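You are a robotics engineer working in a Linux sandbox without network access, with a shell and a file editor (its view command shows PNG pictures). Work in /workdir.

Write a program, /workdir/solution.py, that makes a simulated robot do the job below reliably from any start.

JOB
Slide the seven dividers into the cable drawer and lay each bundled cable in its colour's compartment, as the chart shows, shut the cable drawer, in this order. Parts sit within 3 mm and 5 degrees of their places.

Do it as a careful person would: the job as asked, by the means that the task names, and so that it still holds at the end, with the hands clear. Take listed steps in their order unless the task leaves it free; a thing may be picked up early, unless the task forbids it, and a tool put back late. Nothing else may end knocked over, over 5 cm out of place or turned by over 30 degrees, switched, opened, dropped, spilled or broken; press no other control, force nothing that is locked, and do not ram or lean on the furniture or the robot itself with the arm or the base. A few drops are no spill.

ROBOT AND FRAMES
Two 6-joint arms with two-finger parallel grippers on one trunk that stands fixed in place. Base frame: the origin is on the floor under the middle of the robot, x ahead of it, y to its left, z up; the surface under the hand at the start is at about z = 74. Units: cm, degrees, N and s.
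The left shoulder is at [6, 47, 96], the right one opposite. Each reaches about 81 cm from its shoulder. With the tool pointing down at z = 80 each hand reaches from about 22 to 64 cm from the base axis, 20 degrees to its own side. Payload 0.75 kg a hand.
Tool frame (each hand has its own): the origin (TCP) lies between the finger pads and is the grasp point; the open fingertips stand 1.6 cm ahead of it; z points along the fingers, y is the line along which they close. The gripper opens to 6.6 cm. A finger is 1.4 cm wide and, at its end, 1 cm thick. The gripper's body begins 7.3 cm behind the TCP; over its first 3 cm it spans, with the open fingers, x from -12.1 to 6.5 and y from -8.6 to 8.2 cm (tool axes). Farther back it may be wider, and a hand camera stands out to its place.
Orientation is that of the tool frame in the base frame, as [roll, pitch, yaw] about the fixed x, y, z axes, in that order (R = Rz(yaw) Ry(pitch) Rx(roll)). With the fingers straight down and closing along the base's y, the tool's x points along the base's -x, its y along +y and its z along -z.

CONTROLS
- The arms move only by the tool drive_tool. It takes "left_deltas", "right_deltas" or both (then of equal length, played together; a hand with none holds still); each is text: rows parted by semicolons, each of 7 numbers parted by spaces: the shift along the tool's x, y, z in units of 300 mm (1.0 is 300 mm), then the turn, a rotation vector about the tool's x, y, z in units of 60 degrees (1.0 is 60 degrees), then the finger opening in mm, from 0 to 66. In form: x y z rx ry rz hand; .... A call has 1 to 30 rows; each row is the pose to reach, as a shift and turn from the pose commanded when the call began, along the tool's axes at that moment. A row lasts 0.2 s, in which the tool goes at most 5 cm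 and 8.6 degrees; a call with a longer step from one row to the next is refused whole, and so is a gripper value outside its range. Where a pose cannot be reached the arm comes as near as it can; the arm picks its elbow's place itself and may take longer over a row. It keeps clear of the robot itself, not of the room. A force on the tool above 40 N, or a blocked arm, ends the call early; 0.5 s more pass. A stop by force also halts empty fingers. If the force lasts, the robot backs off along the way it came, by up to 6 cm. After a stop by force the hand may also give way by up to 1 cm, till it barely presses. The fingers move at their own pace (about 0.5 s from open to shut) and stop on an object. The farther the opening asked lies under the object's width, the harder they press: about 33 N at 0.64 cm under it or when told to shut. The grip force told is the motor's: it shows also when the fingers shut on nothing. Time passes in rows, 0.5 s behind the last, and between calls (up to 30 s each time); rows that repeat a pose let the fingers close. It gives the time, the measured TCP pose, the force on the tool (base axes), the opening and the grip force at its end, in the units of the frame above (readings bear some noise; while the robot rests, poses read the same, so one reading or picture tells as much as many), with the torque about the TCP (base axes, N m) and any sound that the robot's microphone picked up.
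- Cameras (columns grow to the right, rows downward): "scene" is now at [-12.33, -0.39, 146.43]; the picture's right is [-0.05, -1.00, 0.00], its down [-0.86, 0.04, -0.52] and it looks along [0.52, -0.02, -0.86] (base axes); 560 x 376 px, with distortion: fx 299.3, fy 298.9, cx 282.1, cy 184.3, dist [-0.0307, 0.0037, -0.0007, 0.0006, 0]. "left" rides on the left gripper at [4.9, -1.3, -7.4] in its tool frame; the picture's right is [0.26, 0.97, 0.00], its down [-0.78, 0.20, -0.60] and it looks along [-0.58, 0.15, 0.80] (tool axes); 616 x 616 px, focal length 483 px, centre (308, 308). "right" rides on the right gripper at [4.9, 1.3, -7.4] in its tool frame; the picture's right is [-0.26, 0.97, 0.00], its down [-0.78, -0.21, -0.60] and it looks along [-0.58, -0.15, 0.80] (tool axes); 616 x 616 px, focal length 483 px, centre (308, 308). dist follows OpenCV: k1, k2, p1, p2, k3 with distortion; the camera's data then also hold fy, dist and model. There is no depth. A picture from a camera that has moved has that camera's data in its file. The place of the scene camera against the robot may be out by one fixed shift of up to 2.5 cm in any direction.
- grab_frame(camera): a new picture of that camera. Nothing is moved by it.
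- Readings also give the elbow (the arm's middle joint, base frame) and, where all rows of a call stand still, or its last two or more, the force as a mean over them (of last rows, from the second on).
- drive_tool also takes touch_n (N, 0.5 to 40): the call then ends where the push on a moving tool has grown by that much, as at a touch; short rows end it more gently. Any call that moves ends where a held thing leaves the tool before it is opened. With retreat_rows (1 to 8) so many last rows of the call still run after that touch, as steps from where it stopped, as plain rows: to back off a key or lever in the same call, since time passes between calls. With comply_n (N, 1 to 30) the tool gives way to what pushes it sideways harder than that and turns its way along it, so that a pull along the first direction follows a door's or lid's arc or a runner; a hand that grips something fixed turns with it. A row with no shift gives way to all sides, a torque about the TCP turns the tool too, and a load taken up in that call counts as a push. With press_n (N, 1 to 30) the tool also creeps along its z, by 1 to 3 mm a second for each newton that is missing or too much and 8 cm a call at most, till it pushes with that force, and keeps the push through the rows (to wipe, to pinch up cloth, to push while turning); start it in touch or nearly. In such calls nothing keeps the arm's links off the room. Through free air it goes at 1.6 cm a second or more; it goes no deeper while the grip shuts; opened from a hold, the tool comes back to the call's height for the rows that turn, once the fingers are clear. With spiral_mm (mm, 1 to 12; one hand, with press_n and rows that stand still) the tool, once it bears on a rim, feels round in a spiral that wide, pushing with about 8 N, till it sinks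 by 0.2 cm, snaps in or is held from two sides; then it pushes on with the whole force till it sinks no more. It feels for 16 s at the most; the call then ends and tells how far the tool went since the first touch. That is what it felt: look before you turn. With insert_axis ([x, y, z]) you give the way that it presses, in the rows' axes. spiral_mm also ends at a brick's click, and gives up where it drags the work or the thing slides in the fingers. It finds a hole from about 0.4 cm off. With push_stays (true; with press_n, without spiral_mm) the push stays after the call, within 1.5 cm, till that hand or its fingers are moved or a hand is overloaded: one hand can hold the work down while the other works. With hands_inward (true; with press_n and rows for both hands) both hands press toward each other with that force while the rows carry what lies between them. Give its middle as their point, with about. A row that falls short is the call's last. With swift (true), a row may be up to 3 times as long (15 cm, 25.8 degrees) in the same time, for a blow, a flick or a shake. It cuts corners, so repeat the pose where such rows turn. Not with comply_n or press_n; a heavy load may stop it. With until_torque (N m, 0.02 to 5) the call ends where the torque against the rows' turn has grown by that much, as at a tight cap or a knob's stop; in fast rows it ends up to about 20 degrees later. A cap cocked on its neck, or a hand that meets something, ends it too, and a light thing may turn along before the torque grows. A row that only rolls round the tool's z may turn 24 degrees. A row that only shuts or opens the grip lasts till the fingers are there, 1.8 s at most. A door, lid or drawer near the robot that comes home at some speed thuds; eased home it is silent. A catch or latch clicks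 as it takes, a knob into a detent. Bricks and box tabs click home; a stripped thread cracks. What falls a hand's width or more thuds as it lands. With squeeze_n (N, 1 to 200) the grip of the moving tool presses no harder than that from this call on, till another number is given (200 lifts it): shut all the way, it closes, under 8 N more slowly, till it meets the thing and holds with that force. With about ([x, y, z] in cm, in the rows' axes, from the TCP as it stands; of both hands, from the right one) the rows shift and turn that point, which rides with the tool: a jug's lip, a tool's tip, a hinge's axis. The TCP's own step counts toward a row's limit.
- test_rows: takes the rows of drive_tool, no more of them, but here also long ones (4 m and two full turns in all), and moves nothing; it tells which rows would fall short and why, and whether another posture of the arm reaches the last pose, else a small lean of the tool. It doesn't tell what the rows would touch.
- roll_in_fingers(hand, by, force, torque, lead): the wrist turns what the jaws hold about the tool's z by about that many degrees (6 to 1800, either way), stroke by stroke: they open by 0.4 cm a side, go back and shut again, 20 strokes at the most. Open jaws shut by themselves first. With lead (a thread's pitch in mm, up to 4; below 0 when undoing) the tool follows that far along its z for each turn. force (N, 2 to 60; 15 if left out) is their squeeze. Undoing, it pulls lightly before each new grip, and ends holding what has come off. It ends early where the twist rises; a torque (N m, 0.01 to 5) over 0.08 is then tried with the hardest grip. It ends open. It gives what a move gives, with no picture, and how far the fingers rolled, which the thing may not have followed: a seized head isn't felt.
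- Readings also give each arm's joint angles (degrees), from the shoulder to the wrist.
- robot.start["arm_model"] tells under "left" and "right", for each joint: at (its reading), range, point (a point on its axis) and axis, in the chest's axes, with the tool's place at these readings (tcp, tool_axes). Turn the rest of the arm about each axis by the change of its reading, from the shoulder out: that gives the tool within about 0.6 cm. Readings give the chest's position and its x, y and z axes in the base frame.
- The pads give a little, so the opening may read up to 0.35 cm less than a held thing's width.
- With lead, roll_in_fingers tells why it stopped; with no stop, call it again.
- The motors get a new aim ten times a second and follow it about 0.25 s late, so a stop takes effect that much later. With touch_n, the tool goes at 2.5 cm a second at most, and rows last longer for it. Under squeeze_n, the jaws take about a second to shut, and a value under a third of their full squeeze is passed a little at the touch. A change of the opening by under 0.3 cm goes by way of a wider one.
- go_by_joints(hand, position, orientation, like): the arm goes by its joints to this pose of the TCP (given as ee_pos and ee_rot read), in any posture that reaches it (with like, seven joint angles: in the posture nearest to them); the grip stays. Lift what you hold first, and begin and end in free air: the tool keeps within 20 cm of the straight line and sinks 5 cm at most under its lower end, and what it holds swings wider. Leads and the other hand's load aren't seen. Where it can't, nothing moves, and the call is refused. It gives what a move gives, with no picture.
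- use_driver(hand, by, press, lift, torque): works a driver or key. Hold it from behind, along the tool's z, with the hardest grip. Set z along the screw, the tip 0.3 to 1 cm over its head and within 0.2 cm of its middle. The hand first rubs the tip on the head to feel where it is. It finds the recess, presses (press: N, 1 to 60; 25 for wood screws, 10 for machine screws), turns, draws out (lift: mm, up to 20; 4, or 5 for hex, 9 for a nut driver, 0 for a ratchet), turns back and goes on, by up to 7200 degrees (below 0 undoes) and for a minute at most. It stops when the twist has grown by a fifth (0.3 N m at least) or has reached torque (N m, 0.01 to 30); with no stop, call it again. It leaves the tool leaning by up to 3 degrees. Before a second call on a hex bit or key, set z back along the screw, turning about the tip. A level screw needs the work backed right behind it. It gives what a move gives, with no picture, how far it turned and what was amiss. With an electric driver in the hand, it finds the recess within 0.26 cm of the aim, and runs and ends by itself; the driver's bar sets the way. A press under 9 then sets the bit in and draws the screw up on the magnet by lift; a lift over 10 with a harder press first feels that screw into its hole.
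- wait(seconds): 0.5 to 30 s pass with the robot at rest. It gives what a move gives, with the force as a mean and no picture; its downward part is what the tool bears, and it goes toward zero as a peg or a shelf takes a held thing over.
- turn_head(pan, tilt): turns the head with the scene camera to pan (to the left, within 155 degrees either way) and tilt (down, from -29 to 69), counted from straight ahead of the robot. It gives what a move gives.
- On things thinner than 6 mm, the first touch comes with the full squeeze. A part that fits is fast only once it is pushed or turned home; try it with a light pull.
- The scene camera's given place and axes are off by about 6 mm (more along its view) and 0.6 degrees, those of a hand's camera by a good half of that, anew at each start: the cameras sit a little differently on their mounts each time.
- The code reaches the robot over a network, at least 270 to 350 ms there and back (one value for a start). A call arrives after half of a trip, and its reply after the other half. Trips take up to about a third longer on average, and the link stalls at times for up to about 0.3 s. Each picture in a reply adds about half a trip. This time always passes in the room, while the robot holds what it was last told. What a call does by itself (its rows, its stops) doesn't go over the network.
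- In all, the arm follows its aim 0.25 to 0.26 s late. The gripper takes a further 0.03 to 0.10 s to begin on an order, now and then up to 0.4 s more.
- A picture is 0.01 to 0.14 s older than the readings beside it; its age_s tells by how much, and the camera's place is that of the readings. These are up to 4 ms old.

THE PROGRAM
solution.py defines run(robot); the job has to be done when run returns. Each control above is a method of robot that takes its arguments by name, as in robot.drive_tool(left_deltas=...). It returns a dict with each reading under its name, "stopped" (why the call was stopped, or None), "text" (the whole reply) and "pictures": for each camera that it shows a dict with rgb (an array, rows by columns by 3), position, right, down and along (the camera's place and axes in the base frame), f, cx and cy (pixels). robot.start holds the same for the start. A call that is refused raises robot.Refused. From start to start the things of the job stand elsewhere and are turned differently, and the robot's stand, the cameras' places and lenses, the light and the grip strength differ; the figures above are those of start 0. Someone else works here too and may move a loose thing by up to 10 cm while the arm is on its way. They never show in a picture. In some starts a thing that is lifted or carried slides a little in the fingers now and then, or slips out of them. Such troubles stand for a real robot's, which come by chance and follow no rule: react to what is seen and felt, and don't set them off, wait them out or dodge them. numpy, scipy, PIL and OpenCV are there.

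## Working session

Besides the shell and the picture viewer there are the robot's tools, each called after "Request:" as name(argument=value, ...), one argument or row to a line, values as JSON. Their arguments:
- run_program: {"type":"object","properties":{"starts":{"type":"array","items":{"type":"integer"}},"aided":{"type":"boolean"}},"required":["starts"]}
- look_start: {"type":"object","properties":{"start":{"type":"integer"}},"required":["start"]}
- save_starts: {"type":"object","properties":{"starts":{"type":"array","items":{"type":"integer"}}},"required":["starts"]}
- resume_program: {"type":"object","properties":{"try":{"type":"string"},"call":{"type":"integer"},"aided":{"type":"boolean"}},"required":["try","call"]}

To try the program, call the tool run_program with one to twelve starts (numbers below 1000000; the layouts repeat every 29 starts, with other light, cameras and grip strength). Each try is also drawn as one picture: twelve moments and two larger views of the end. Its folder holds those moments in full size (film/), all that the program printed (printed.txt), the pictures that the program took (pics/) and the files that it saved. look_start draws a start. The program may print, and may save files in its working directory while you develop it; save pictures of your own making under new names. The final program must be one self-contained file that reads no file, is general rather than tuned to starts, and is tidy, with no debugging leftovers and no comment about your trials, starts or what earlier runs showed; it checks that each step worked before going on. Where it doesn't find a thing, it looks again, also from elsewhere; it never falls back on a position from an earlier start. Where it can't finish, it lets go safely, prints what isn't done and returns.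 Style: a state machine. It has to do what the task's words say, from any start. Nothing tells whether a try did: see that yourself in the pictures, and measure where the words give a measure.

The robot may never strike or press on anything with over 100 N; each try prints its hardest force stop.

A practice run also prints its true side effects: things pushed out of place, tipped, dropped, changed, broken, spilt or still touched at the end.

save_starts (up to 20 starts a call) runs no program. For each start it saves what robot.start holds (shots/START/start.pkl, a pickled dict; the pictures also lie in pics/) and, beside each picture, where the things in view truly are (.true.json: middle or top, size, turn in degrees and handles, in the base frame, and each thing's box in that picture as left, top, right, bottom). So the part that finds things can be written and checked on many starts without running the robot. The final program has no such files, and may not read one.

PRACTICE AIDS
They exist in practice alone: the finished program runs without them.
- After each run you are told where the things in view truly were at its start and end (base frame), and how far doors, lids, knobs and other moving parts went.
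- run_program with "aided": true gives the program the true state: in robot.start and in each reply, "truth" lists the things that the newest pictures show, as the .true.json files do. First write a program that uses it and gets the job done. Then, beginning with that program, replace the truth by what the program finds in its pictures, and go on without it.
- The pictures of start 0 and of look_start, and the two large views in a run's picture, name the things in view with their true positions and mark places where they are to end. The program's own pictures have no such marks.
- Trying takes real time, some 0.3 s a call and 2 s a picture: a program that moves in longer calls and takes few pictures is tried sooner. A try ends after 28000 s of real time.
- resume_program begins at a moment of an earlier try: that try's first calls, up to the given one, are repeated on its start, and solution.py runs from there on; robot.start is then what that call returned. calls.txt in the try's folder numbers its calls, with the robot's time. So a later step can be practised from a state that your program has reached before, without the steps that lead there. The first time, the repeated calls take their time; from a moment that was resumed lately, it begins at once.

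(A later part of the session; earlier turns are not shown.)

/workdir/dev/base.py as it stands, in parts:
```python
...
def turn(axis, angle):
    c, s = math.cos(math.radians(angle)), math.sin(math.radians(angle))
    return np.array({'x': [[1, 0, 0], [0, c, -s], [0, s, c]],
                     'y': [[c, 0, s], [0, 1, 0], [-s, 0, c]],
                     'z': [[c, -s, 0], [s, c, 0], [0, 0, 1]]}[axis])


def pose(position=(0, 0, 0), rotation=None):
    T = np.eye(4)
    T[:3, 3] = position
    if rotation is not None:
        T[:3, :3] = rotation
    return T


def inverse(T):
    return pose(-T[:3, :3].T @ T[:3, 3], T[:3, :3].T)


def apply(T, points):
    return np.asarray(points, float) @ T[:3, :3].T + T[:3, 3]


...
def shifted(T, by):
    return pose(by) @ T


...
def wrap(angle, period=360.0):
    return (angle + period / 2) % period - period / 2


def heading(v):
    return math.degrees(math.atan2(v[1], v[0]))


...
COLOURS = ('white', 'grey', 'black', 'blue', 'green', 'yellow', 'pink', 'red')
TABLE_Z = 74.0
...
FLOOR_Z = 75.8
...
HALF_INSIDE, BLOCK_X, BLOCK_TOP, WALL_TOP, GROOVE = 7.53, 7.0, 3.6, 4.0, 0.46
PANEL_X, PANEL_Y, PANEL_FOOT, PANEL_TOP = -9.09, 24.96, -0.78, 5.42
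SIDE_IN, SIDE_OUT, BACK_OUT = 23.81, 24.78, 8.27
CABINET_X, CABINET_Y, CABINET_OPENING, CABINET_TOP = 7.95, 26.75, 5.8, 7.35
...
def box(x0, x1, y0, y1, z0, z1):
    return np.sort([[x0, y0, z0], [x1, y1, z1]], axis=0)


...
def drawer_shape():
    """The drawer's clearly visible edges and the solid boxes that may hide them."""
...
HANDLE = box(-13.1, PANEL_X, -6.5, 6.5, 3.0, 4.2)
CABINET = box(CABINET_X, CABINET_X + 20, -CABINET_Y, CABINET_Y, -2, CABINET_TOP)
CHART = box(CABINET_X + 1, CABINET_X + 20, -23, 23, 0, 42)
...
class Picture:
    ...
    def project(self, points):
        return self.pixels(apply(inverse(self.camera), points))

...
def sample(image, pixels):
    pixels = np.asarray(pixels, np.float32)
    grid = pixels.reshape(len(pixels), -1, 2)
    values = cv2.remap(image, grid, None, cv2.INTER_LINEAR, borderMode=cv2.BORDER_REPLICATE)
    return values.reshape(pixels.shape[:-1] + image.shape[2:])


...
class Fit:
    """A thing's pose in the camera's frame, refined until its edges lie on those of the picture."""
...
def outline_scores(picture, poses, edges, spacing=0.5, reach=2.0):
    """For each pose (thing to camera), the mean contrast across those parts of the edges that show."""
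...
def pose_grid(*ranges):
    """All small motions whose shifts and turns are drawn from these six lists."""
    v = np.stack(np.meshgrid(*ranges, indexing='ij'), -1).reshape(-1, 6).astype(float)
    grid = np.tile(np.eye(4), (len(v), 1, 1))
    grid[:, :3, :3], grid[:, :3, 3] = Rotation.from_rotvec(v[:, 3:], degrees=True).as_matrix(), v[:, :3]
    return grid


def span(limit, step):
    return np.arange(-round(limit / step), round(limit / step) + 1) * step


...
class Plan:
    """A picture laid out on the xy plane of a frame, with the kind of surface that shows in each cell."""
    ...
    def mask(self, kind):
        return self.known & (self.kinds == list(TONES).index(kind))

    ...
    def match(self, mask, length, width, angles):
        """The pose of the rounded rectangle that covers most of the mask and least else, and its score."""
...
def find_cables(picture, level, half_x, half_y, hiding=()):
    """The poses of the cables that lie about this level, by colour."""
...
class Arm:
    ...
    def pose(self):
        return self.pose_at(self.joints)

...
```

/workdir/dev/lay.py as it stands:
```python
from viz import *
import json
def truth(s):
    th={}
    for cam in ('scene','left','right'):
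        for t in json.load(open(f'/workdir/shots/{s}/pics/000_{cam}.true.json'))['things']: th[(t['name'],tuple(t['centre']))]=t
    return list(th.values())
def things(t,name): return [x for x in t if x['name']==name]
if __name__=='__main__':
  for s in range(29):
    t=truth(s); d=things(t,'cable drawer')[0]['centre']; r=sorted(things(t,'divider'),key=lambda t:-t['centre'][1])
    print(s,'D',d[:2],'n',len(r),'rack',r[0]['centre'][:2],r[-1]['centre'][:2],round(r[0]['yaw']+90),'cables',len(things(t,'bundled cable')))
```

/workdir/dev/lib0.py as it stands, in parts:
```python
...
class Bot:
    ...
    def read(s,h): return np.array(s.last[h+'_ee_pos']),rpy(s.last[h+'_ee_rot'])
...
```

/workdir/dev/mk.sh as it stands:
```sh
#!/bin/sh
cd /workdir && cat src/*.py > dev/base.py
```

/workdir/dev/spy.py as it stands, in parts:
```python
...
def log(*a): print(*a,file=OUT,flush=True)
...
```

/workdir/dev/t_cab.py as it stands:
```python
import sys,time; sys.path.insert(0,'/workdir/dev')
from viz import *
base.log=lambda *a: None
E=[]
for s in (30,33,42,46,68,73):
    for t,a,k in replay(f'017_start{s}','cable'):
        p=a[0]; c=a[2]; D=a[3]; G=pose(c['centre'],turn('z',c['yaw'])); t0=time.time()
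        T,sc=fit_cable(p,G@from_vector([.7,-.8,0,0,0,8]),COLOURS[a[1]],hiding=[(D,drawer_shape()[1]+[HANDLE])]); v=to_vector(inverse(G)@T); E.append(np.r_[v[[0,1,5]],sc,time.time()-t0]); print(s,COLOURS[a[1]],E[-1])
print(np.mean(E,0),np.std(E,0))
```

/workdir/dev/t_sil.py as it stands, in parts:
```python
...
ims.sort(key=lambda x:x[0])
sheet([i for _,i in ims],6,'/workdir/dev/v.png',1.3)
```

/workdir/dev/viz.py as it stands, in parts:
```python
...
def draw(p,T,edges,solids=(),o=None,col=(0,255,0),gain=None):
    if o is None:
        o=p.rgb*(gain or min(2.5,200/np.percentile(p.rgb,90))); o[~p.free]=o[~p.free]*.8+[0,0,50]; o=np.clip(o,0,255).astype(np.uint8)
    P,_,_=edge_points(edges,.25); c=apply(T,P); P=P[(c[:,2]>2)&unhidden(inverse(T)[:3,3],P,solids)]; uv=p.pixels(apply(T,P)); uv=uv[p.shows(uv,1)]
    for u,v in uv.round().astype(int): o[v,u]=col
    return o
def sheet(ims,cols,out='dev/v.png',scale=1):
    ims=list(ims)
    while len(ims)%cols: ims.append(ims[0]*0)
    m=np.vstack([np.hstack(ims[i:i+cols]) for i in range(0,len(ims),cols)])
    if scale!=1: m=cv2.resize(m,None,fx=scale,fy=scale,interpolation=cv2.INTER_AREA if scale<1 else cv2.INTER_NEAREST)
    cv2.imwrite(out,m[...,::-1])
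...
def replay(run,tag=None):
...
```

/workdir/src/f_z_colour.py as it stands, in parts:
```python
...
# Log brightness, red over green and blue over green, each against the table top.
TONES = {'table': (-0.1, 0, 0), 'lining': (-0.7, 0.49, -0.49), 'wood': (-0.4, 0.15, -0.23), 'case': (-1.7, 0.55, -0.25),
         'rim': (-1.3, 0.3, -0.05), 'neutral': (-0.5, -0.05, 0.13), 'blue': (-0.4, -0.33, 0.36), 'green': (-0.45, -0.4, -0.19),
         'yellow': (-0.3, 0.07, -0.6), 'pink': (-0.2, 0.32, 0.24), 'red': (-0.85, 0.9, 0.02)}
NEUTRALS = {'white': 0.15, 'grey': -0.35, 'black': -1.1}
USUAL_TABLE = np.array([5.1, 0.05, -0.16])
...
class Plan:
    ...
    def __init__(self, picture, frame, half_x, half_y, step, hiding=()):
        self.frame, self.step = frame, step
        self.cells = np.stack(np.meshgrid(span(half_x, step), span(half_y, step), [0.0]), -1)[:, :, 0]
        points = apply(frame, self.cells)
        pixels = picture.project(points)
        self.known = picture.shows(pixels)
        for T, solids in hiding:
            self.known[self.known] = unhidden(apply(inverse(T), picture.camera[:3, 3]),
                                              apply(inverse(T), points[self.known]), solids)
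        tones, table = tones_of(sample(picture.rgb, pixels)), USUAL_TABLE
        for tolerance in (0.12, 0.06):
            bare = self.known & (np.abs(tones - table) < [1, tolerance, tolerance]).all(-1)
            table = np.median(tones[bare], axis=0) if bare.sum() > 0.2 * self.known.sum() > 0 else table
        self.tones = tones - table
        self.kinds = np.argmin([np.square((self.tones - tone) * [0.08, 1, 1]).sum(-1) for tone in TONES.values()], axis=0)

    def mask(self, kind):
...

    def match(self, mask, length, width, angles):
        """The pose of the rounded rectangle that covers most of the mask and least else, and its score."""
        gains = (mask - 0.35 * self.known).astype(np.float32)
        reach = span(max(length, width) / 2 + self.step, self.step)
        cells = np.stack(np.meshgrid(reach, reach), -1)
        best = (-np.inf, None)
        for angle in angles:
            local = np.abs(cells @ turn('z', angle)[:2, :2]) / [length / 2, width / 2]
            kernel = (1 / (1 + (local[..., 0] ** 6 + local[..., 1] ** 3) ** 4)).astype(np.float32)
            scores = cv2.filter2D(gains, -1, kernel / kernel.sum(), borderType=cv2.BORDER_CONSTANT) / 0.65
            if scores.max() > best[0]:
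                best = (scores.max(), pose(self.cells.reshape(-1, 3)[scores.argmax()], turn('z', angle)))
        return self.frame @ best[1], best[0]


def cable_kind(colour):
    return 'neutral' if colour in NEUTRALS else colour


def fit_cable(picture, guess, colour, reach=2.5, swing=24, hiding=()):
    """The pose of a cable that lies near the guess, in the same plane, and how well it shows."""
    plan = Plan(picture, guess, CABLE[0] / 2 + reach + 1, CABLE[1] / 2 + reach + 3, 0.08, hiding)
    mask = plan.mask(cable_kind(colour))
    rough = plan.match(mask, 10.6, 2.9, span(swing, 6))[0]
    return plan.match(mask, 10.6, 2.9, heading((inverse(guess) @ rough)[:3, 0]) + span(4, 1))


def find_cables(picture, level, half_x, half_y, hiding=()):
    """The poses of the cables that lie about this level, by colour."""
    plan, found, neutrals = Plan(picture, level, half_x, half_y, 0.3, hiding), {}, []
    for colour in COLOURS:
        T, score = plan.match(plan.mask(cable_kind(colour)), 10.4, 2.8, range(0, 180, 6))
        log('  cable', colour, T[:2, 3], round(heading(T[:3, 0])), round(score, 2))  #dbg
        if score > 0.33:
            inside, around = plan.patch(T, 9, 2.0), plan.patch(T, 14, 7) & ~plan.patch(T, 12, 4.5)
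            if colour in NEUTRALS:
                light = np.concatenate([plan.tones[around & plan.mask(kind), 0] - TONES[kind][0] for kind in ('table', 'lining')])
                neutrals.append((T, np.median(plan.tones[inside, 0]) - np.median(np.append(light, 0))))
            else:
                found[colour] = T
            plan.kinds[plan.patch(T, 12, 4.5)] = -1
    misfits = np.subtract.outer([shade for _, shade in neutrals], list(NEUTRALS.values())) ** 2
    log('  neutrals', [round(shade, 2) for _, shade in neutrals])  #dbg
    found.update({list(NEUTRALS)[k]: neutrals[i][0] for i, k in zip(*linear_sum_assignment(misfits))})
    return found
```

```bash
cd /workdir && cat > src/f_zz_scene.py <<'E'
# ------------------------------------------------------------------ the view from the head

RACK_PITCH, RACK_Z = 3.1, 76.6
RACK_BLOCK = box(-3.6, 3.6, -11.1, 11.1, TABLE_Z - RACK_Z, 75.8 - RACK_Z)


def locate_drawer(picture):
    """The open drawer's pose, or None.  The picture's camera is moved to agree with the drawer's known height."""
    plan = Plan(picture, pose([55, 0, FLOOR_Z + WALL_TOP]), 25, 65, 0.4)
    rough, score = plan.match(plan.mask('lining'), 13.5, 52, [0])
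    log('  drawer', rough[:3, 3], score)  #dbg
    if score < 0.2:
        return None
    edges = [([x, -PANEL_Y, z], [x, PANEL_Y, z]) for x, z in ((PANEL_X, PANEL_FOOT), (-HALF_INSIDE, PANEL_TOP))]
    edges += [([x, -SIDE_IN, z], [x, SIDE_IN, z]) for x, z in ((BACK_OUT, WALL_TOP), (BLOCK_X, 0))]
    for s in (-1, 1):
        edges.append(([-HALF_INSIDE, s * SIDE_OUT, WALL_TOP], [BLOCK_X, s * SIDE_OUT, WALL_TOP]))
        edges.append(([PANEL_X, s * PANEL_Y, PANEL_FOOT], [PANEL_X, s * PANEL_Y, PANEL_TOP]))
    guess = inverse(picture.camera) @ shifted(rough, [-0.6, 0, -WALL_TOP])
    poses = guess @ pose_grid(span(3, 0.3), span(2.1, 0.3), span(3, 1), [0], [0], span(3, 1.5))
    seed = poses[outline_scores(picture, poses, np.array(edges), reach=1.2).argmax()]
    fit = Fit(picture, seed, np.array(edges), [], [3, 3, 2, 0.4, 0.2, 1], (2.5, 1.5), guess)
    seen = picture.camera @ fit.T
    drawer = pose([*seen[:2, 3], FLOOR_Z], turn('z', heading(seen[:3, 0])))
    picture.camera = drawer @ inverse(fit.T)
    log('  fit', seen[:3, 3], fit.count, fit.share)  #dbg
    picture.dbg = np.array(edges)  #dbg
    return drawer if fit.share > 0.5 else None


E
sh dev/mk.sh; cat > dev/t_sc.py <<'E'
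import sys,time; sys.path.insert(0,'/workdir/dev')
from viz import *
from lay import things
base.log=print
ims=[]
for s in (30,33,42,46,68,73):
    for t,a,k in replay(f'017_start{s}','scene'):
        p=a[0]; d=things(p.truth,'cable drawer')[0]['centre']; D=locate_drawer(p); print(s,'err',D[:2,3]-[d[0]+1.8,d[1]],heading(D[:3,0]))
        im=draw(p,inverse(p.camera)@D,p.dbg,gain=1.1); c=p.project(D[:3,3]).astype(int); ims.append(im[c[1]-40:c[1]+50,c[0]-105:c[0]+105])
        base.log=lambda *a: None
        f=find_cables(p,pose([42,0,75.15]),22,62,[(D,drawer_shape()[1]+[HANDLE,CABINET,CHART])]); base.log=print
        S=D@inverse(pose([d[0]+1.8,d[1],FLOOR_Z]))
        print(np.array([np.r_[f[c][:2,3]-apply(S,t['centre'])[:2],wrap(heading(f[c][:3,0])-t['yaw'],180)] if c in f else [np.nan]*3 for c,t in zip(COLOURS,things(p.truth,'bundled cable'))]).T)
sheet(ims,2,'/workdir/dev/v.png',4)
E
python3 dev/t_sc.py
```

```text
  drawer [ 55.  -16.4  79.8] 0.69493335
  fit [ 56.   -16.34  75.28] 525 0.8928571428571429
30 err [0.8  0.16] -1.0240003532996165
[[-10.97 -13.3  -19.12   0.1    0.    -0.28   0.17  -0.13]
 [ 51.02  64.96  21.55  -0.34   0.03  -0.12  -0.18   0.04]
 [ 70.   -89.    56.     6.    -1.     3.    -1.     1.  ]]
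  drawer [ 58.2 -11.2  79.8] 0.6635516
  fit [ 60.16 -11.39  75.25] 544 0.9251700680272109
33 err [-0.04  0.11] -0.01942154124189549
[[-24.26  -4.85   3.93  -0.15  -0.27   0.13  -0.36   0.34]
 [ -8.92  12.69 -63.42  -0.12  -0.12  -0.12  -0.22   0.09]
 [-86.    80.    46.     2.    -2.     1.     1.     5.  ]]
  drawer [ 57.8 -10.4  79.8] 0.68406385
  fit [ 59.14 -10.68  75.65] 533 0.9064625850340136
42 err [-1.06  0.82] 0.5500772438682107
[[ 0.1   0.09   nan  0.39 -0.06 -0.28  0.02 -0.03]
 [-0.04 -0.05   nan -0.18  0.07  0.17 -0.29  0.  ]
 [ 6.    3.     nan  2.    2.    4.    2.    1.  ]]
  drawer [51.4 -6.4 79.8] 0.6775379
  fit [53.11 -6.58 74.97] 541 0.9200680272108843
46 err [-2.09 -0.08] -0.6756602984928645
[[-0.02  0.06   nan  0.25  0.04 -0.1  -0.1    nan]
 [-0.09 -0.24   nan -0.3   0.28 -0.11 -0.2    nan]
 [-2.    0.     nan  4.    1.    0.   -2.     nan]]
  drawer [54.2  4.4 79.8] 0.6740225
  fit [57.14  3.9  73.27] 563 0.9574829931972789
68 err [1.94 0.4 ] -0.10408925615781016
[[-18.14 -16.71 -22.51  -0.53   0.04  -0.3   -0.36    nan]
 [ 30.66  64.86 -98.63   0.25   0.77   1.06   0.45    nan]
 [-79.   -77.   -70.     1.     3.     5.    -1.      nan]]
  drawer [52.6 12.4 79.8] 0.64589
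  fit [54.29 12.32 73.91] 559 0.9506802721088435
73 err [-0.91 -1.18] -0.3671259977802465
[[-0.3  -0.11   nan -0.25 -0.38  0.11 -0.33  0.07]
 [ 0.24  0.08   nan  0.16  0.82  1.01  0.24  0.98]
 [ 2.    4.     nan -2.    0.    3.    0.    2.  ]]
```

View /workdir/dev/v.png

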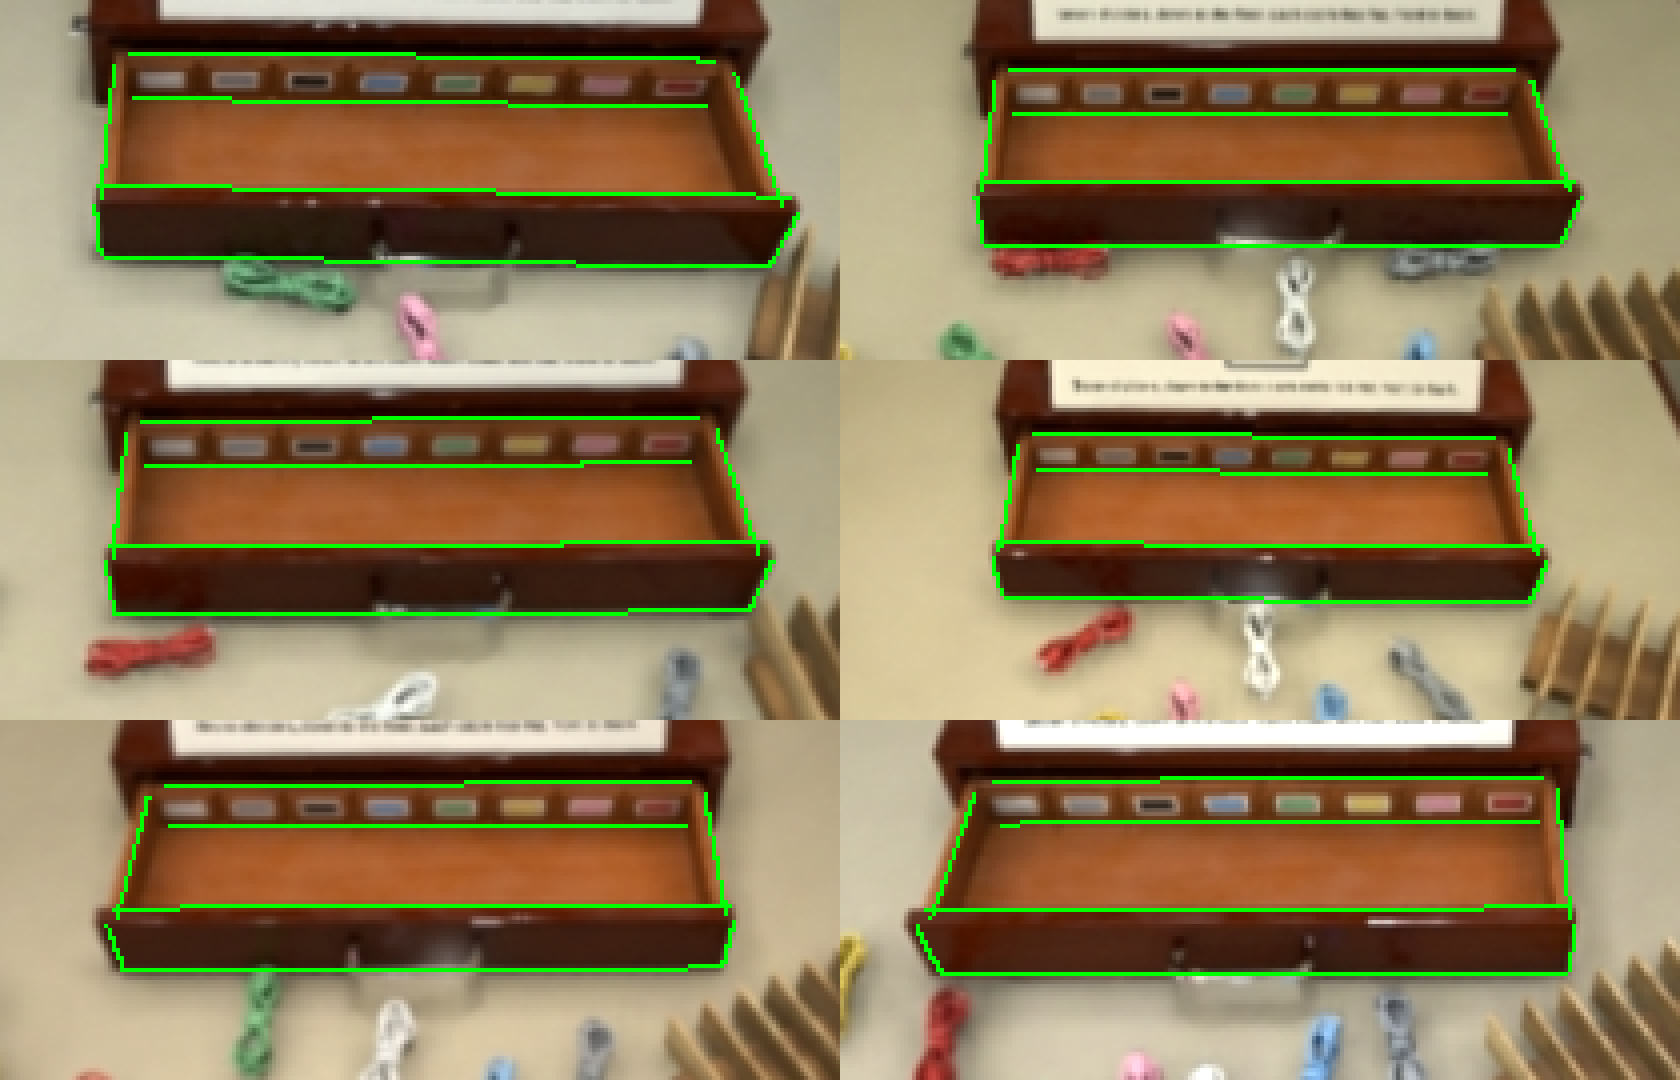

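```bash
cd /workdir && python3 - <<'E'
import re
f='src/f_z_colour.py'; s=open(f).read()
a=s.index("TONES = {"); b=s.index("NEUTRALS =")
s=s[:a]+'''TONES = {'table': [(0, 0, 0), (-0.6, 0, 0)], 'lining': [(-0.7, 0.49, -0.49)], 'wood': [(-0.4, 0.15, -0.23)],
         'case': [(-1.7, 0.55, -0.25), (-1.4, 0.3, -0.05), (-1.6, 1.0, -0.3)],
         'neutral': [(0, -0.05, 0.11), (-0.6, -0.06, 0.14), (-1.3, -0.02, 0.08)],
         'blue': [(-0.4, -0.33, 0.36)], 'green': [(-0.45, -0.4, -0.19)], 'yellow': [(-0.3, 0.07, -0.6)],
         'pink': [(-0.2, 0.32, 0.24)], 'red': [(-0.5, 0.6, 0.02), (-1.0, 1.0, 0.02)]}
'''+s[b:]
s=s.replace('''        self.kinds = np.argmin([np.square((self.tones - tone) * [0.08, 1, 1]).sum(-1) for tone in TONES.values()], axis=0)
''','''        self.kinds = np.argmin([np.square((self.tones[:, :, None] - tones) * [0.15, 1, 1]).sum(-1).min(-1)
                                for tones in TONES.values()], axis=0)
''')
a=s.index("    def match("); b=s.index("def cable_kind")
s=s[:a]+'''    def match(self, mask, length, width, angles):
        """The pose of the rounded rectangle that the mask fills best without spilling over, and its score."""
        mask, known = mask.astype(np.float32), self.known.astype(np.float32)
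        reach = span(max(length, width) / 2 + 2, self.step)
        cells = np.stack(np.meshgrid(reach, reach), -1)
        best = (None, -np.inf)
        for angle in angles:
            local = 2 * np.abs(cells @ turn('z', angle)[:2, :2])
            inside, near, far = (1 / (1 + ((local[..., 0] / (length + rim)) ** 6 + (local[..., 1] / (width + rim)) ** 3) ** 4)
                                 for rim in (0, 1.2, 3.2))
            scores = (correlate(mask - 0.3 * known, inside) - 0.7 * correlate(mask, far - near)) / 0.7
            if scores.max() > best[1]:
                best = (self.frame @ pose(self.cells.reshape(-1, 3)[scores.argmax()], turn('z', angle)), scores.max())
        return best


def correlate(image, kernel):
    return cv2.filter2D(image, -1, (kernel / kernel.sum()).astype(np.float32), borderType=cv2.BORDER_CONSTANT)


'''+s[b:]
s=s.replace("TONES[kind][0] for","TONES[kind][0][0] for").replace("reach + 3, 0.08","reach + 3, 0.1")
open(f,'w').write(s)
f='src/f_zz_scene.py'; s=open(f).read()
s=s.replace("pose_grid(span(3, 0.3), span(2.1, 0.3), span(3, 1), [0], [0], span(3, 1.5))","pose_grid(span(3, 0.3), span(2.1, 0.3), [0], [0], [0], span(3, 1))").replace("[3, 3, 2, 0.4, 0.2, 1], (2.5, 1.5)","[3, 3, 0.2, 0.05, 0.05, 1], (3, 2)").replace("[-0.6, 0, -WALL_TOP]","[0.8, 0, -WALL_TOP]")
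open(f,'w').write(s)
E
sh dev/mk.sh; python3 dev/t_sc.py; python3 dev/t_cab.py | awk 'NR%4==1'
```

```text
  drawer [ 55.8 -16.4  79.8] 0.43292946
  fit [ 55.96 -16.33  75.31] 529 0.8996598639455783
30 err [0.76 0.17] -1.0902421756277758
[[-10.95 -12.94  -5.94   0.14   0.03  -0.28  -0.09  -0.12]
 [ 51.88  89.82 -68.17  -0.37   0.01  -0.15  -0.21   0.  ]
 [ 70.   -89.   -34.     0.    -1.     3.    -1.     1.  ]]
  drawer [ 57.  -11.6  79.8] 0.4574976
  fit [ 60.27 -11.4   75.21] 473 0.8044217687074829
33 err [0.07 0.1 ] -0.10947374423507533
[[ -0.07   0.16 -24.46  -0.25  -0.11  -0.04  -0.18   0.2 ]
 [ -0.23  -0.22  19.07  -0.15  -0.14   0.15  -0.24   0.08]
 [ -2.     2.    40.     2.    -2.     1.     1.    -1.  ]]
  drawer [ 56.6 -10.8  79.8] 0.48012063
  fit [ 59.15 -10.67  75.64] 532 0.9047619047619048
42 err [-1.05  0.83] 0.37324900437851094
[[  0.08   0.14 -19.44   0.4   -0.13  -0.11  -0.04  -0.11]
 [ -0.1   -0.11 -60.71  -0.26  -0.03   0.13  -0.37  -0.04]
 [  0.     3.    79.     2.     2.     4.     2.     1.  ]]
  drawer [51.8 -6.4 79.8] 0.5192193
  fit [53.06 -6.58 75.04] 518 0.8809523809523809
46 err [-2.14 -0.08] -0.66973145551904
[[-0.27  0.1  -0.09  0.29  0.09 -0.06 -0.05  0.04]
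 [-0.1  -0.24 -0.19 -0.3  -0.02 -0.11 -0.2   0.01]
 [-2.    6.    2.    4.    1.    0.   -2.    2.  ]]
  drawer [52.2  4.  79.8] 0.4570116
  fit [56.    4.24 74.48] 526 0.8945578231292517
68 err [0.8  0.74] 0.4628060538111586
[[   0.42  -15.71  -20.96   -0.05    0.4     0.28   -0.02    0.28]
 [   0.2   -36.39 -103.33    0.14    0.27    0.03    0.37    0.35]
 [  -1.    -77.    -70.      1.      3.      5.     -1.     -2.  ]]
  drawer [50.2 12.4 79.8] 0.43680823
  fit [53.45 12.55 74.89] 529 0.8996598639455783
73 err [-1.75 -0.95] 0.3003634787370647
[[ 0.26 -0.01  0.08  0.22  0.03  0.12 -0.01 -0.03]
 [ 0.27  0.03 -0.01  0.15  0.28  0.   -0.04  0.33]
 [ 2.    4.    5.    4.    0.    3.    0.    2.  ]]
30 black [-0.25  0.18  2.    0.56  0.29]
30 grey [-0.43  0.05  1.    0.68  0.27]
33 black [-0.27  0.38  1.    0.58  0.32]
33 white [-0.17  0.39 -1.    0.64  0.33]
42 black [-0.23  0.08  1.    0.53  0.33]
42 red [-0.3  -0.13  0.    0.62  0.28]
46 black [0.1  0.63 2.   0.56 0.33]
46 red [0.25 0.25 1.   0.55 0.36]
68 white [0.43 0.37 1.   0.67 0.33]
68 pink [ 0.21 -0.16  1.    0.59  0.32]
73 white [-0.19 -0.22 -1.    0.67  0.29]
73 green [-0.16 -0.42  1.    0.62  0.29]
[-0.    0.05  0.96  0.6   0.31] [0.32 0.31 1.   0.05 0.04]
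```

```bash
cd /workdir && sed -i 's/\[3, 3, 0.2, 0.05, 0.05, 1\]/[3, 3, 0.01, 0.01, 0.01, 1]/' src/f_zz_scene.py && sh dev/mk.sh && cat >> dev/viz.py <<'E'
PAL=dict(table=(200,190,160),lining=(200,100,30),wood=(140,110,60),case=(70,20,10),neutral=(255,255,255),blue=(0,80,255),green=(0,200,0),yellow=(255,255,0),pink=(255,120,220),red=(255,0,0))
def kinds(plan):
    o=np.array([PAL[k] for k in TONES],np.uint8)[plan.kinds]; o[~plan.known]=0; return o.transpose(1,0,2)[::-1,::-1].copy()
E
cat > dev/t_k.py <<'E'
import sys,time; sys.path.insert(0,'/workdir/dev')
from viz import *
base.log=lambda *a:0
ims=[]
for s in (30,33,42,46,68,73):
    for t,a,k in replay(f'017_start{s}','scene'):
        p=a[0]; D=locate_drawer(p); ims.append(kinds(Plan(p,pose([45,0,75.15]),27,75,.3,[(D,drawer_shape()[1]+[HANDLE,CABINET,CHART])])))
sheet(ims,2,'/workdir/dev/v.png',1.8)
E
python3 dev/t_k.py
```

```text
(no output)
```

View /workdir/dev/v.png

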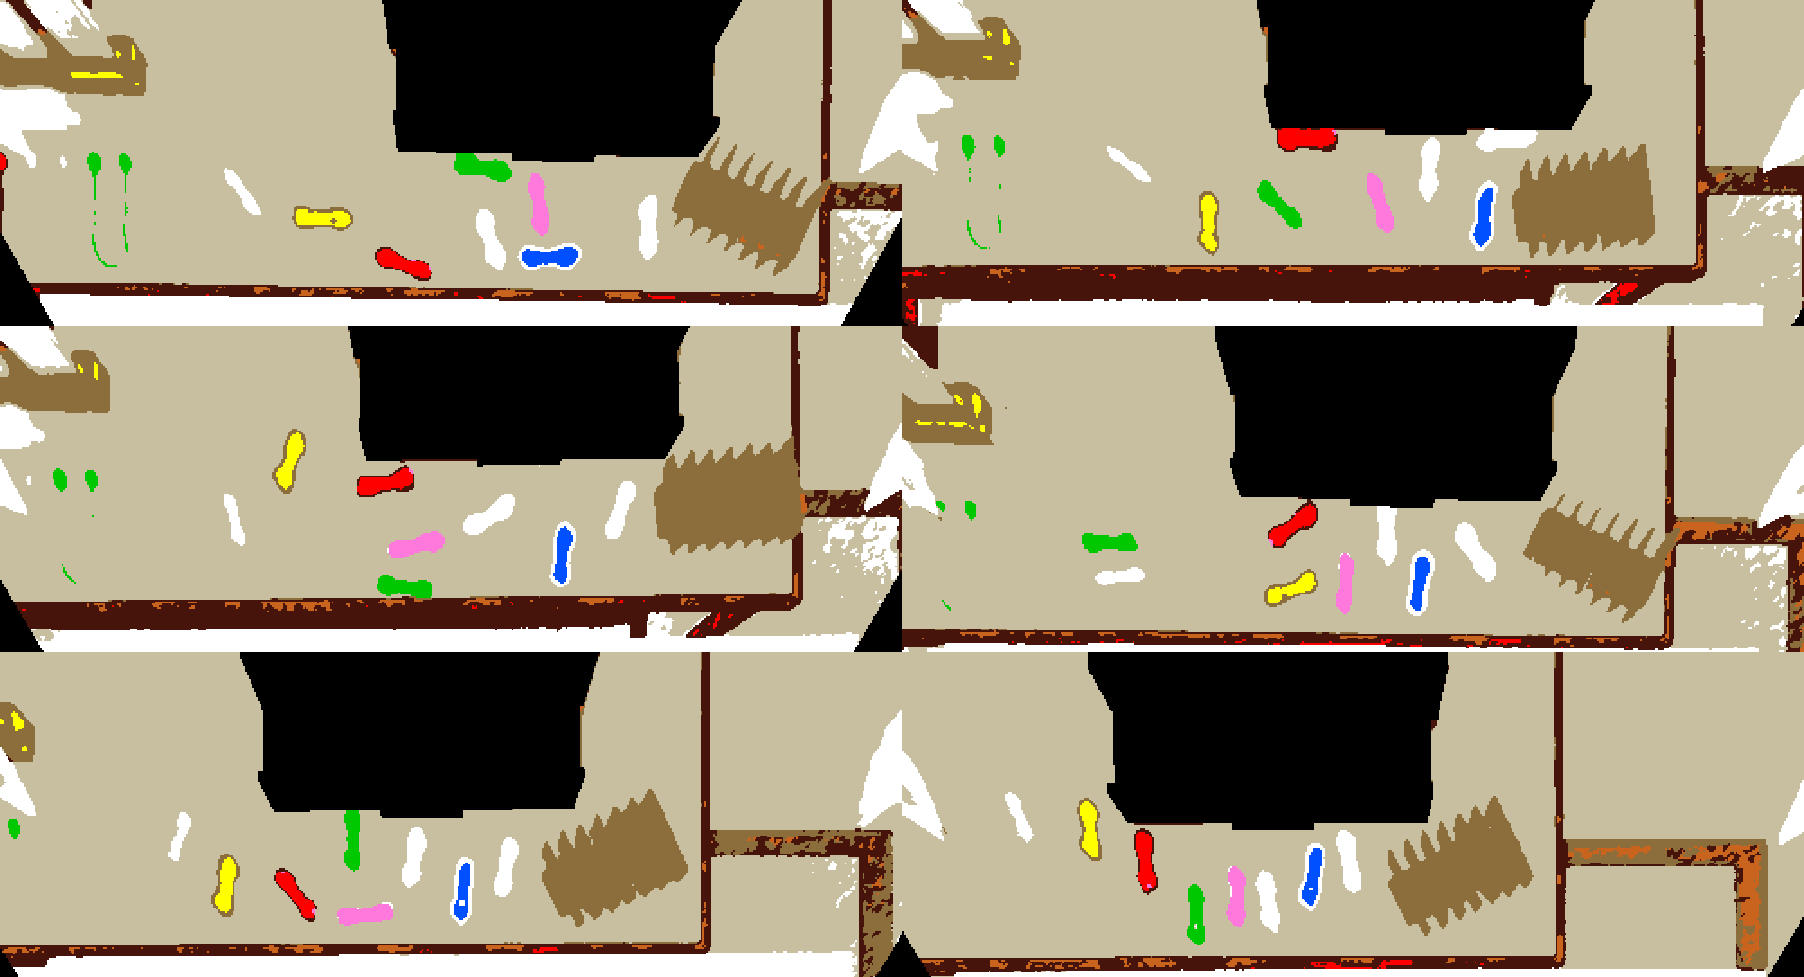

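```bash
cd /workdir && cat > dev/t_k.py <<'E'
import sys,time; sys.path.insert(0,'/workdir/dev')
from viz import *
base.log=lambda *a:0
ims=[]
for s in (30,33,42,46,68,73):
    for t,a,k in replay(f'017_start{s}','scene'):
        p=a[0]; D=locate_drawer(p); F=D@pose([CABINET_X+8,0,27],turn('y',-70)@turn('z',-90)); pl=Plan(p,F,28,20,.2)
        ims.append(np.clip(sample(p.rgb,p.project(apply(F,pl.cells))),0,255).astype(np.uint8)[::-1]); ims.append(np.array([PAL[k] for k in TONES],np.uint8)[pl.kinds][::-1])
sheet(ims,4,'/workdir/dev/v.png',1.6)
E
python3 dev/t_k.py
```

```text
(no output)
```

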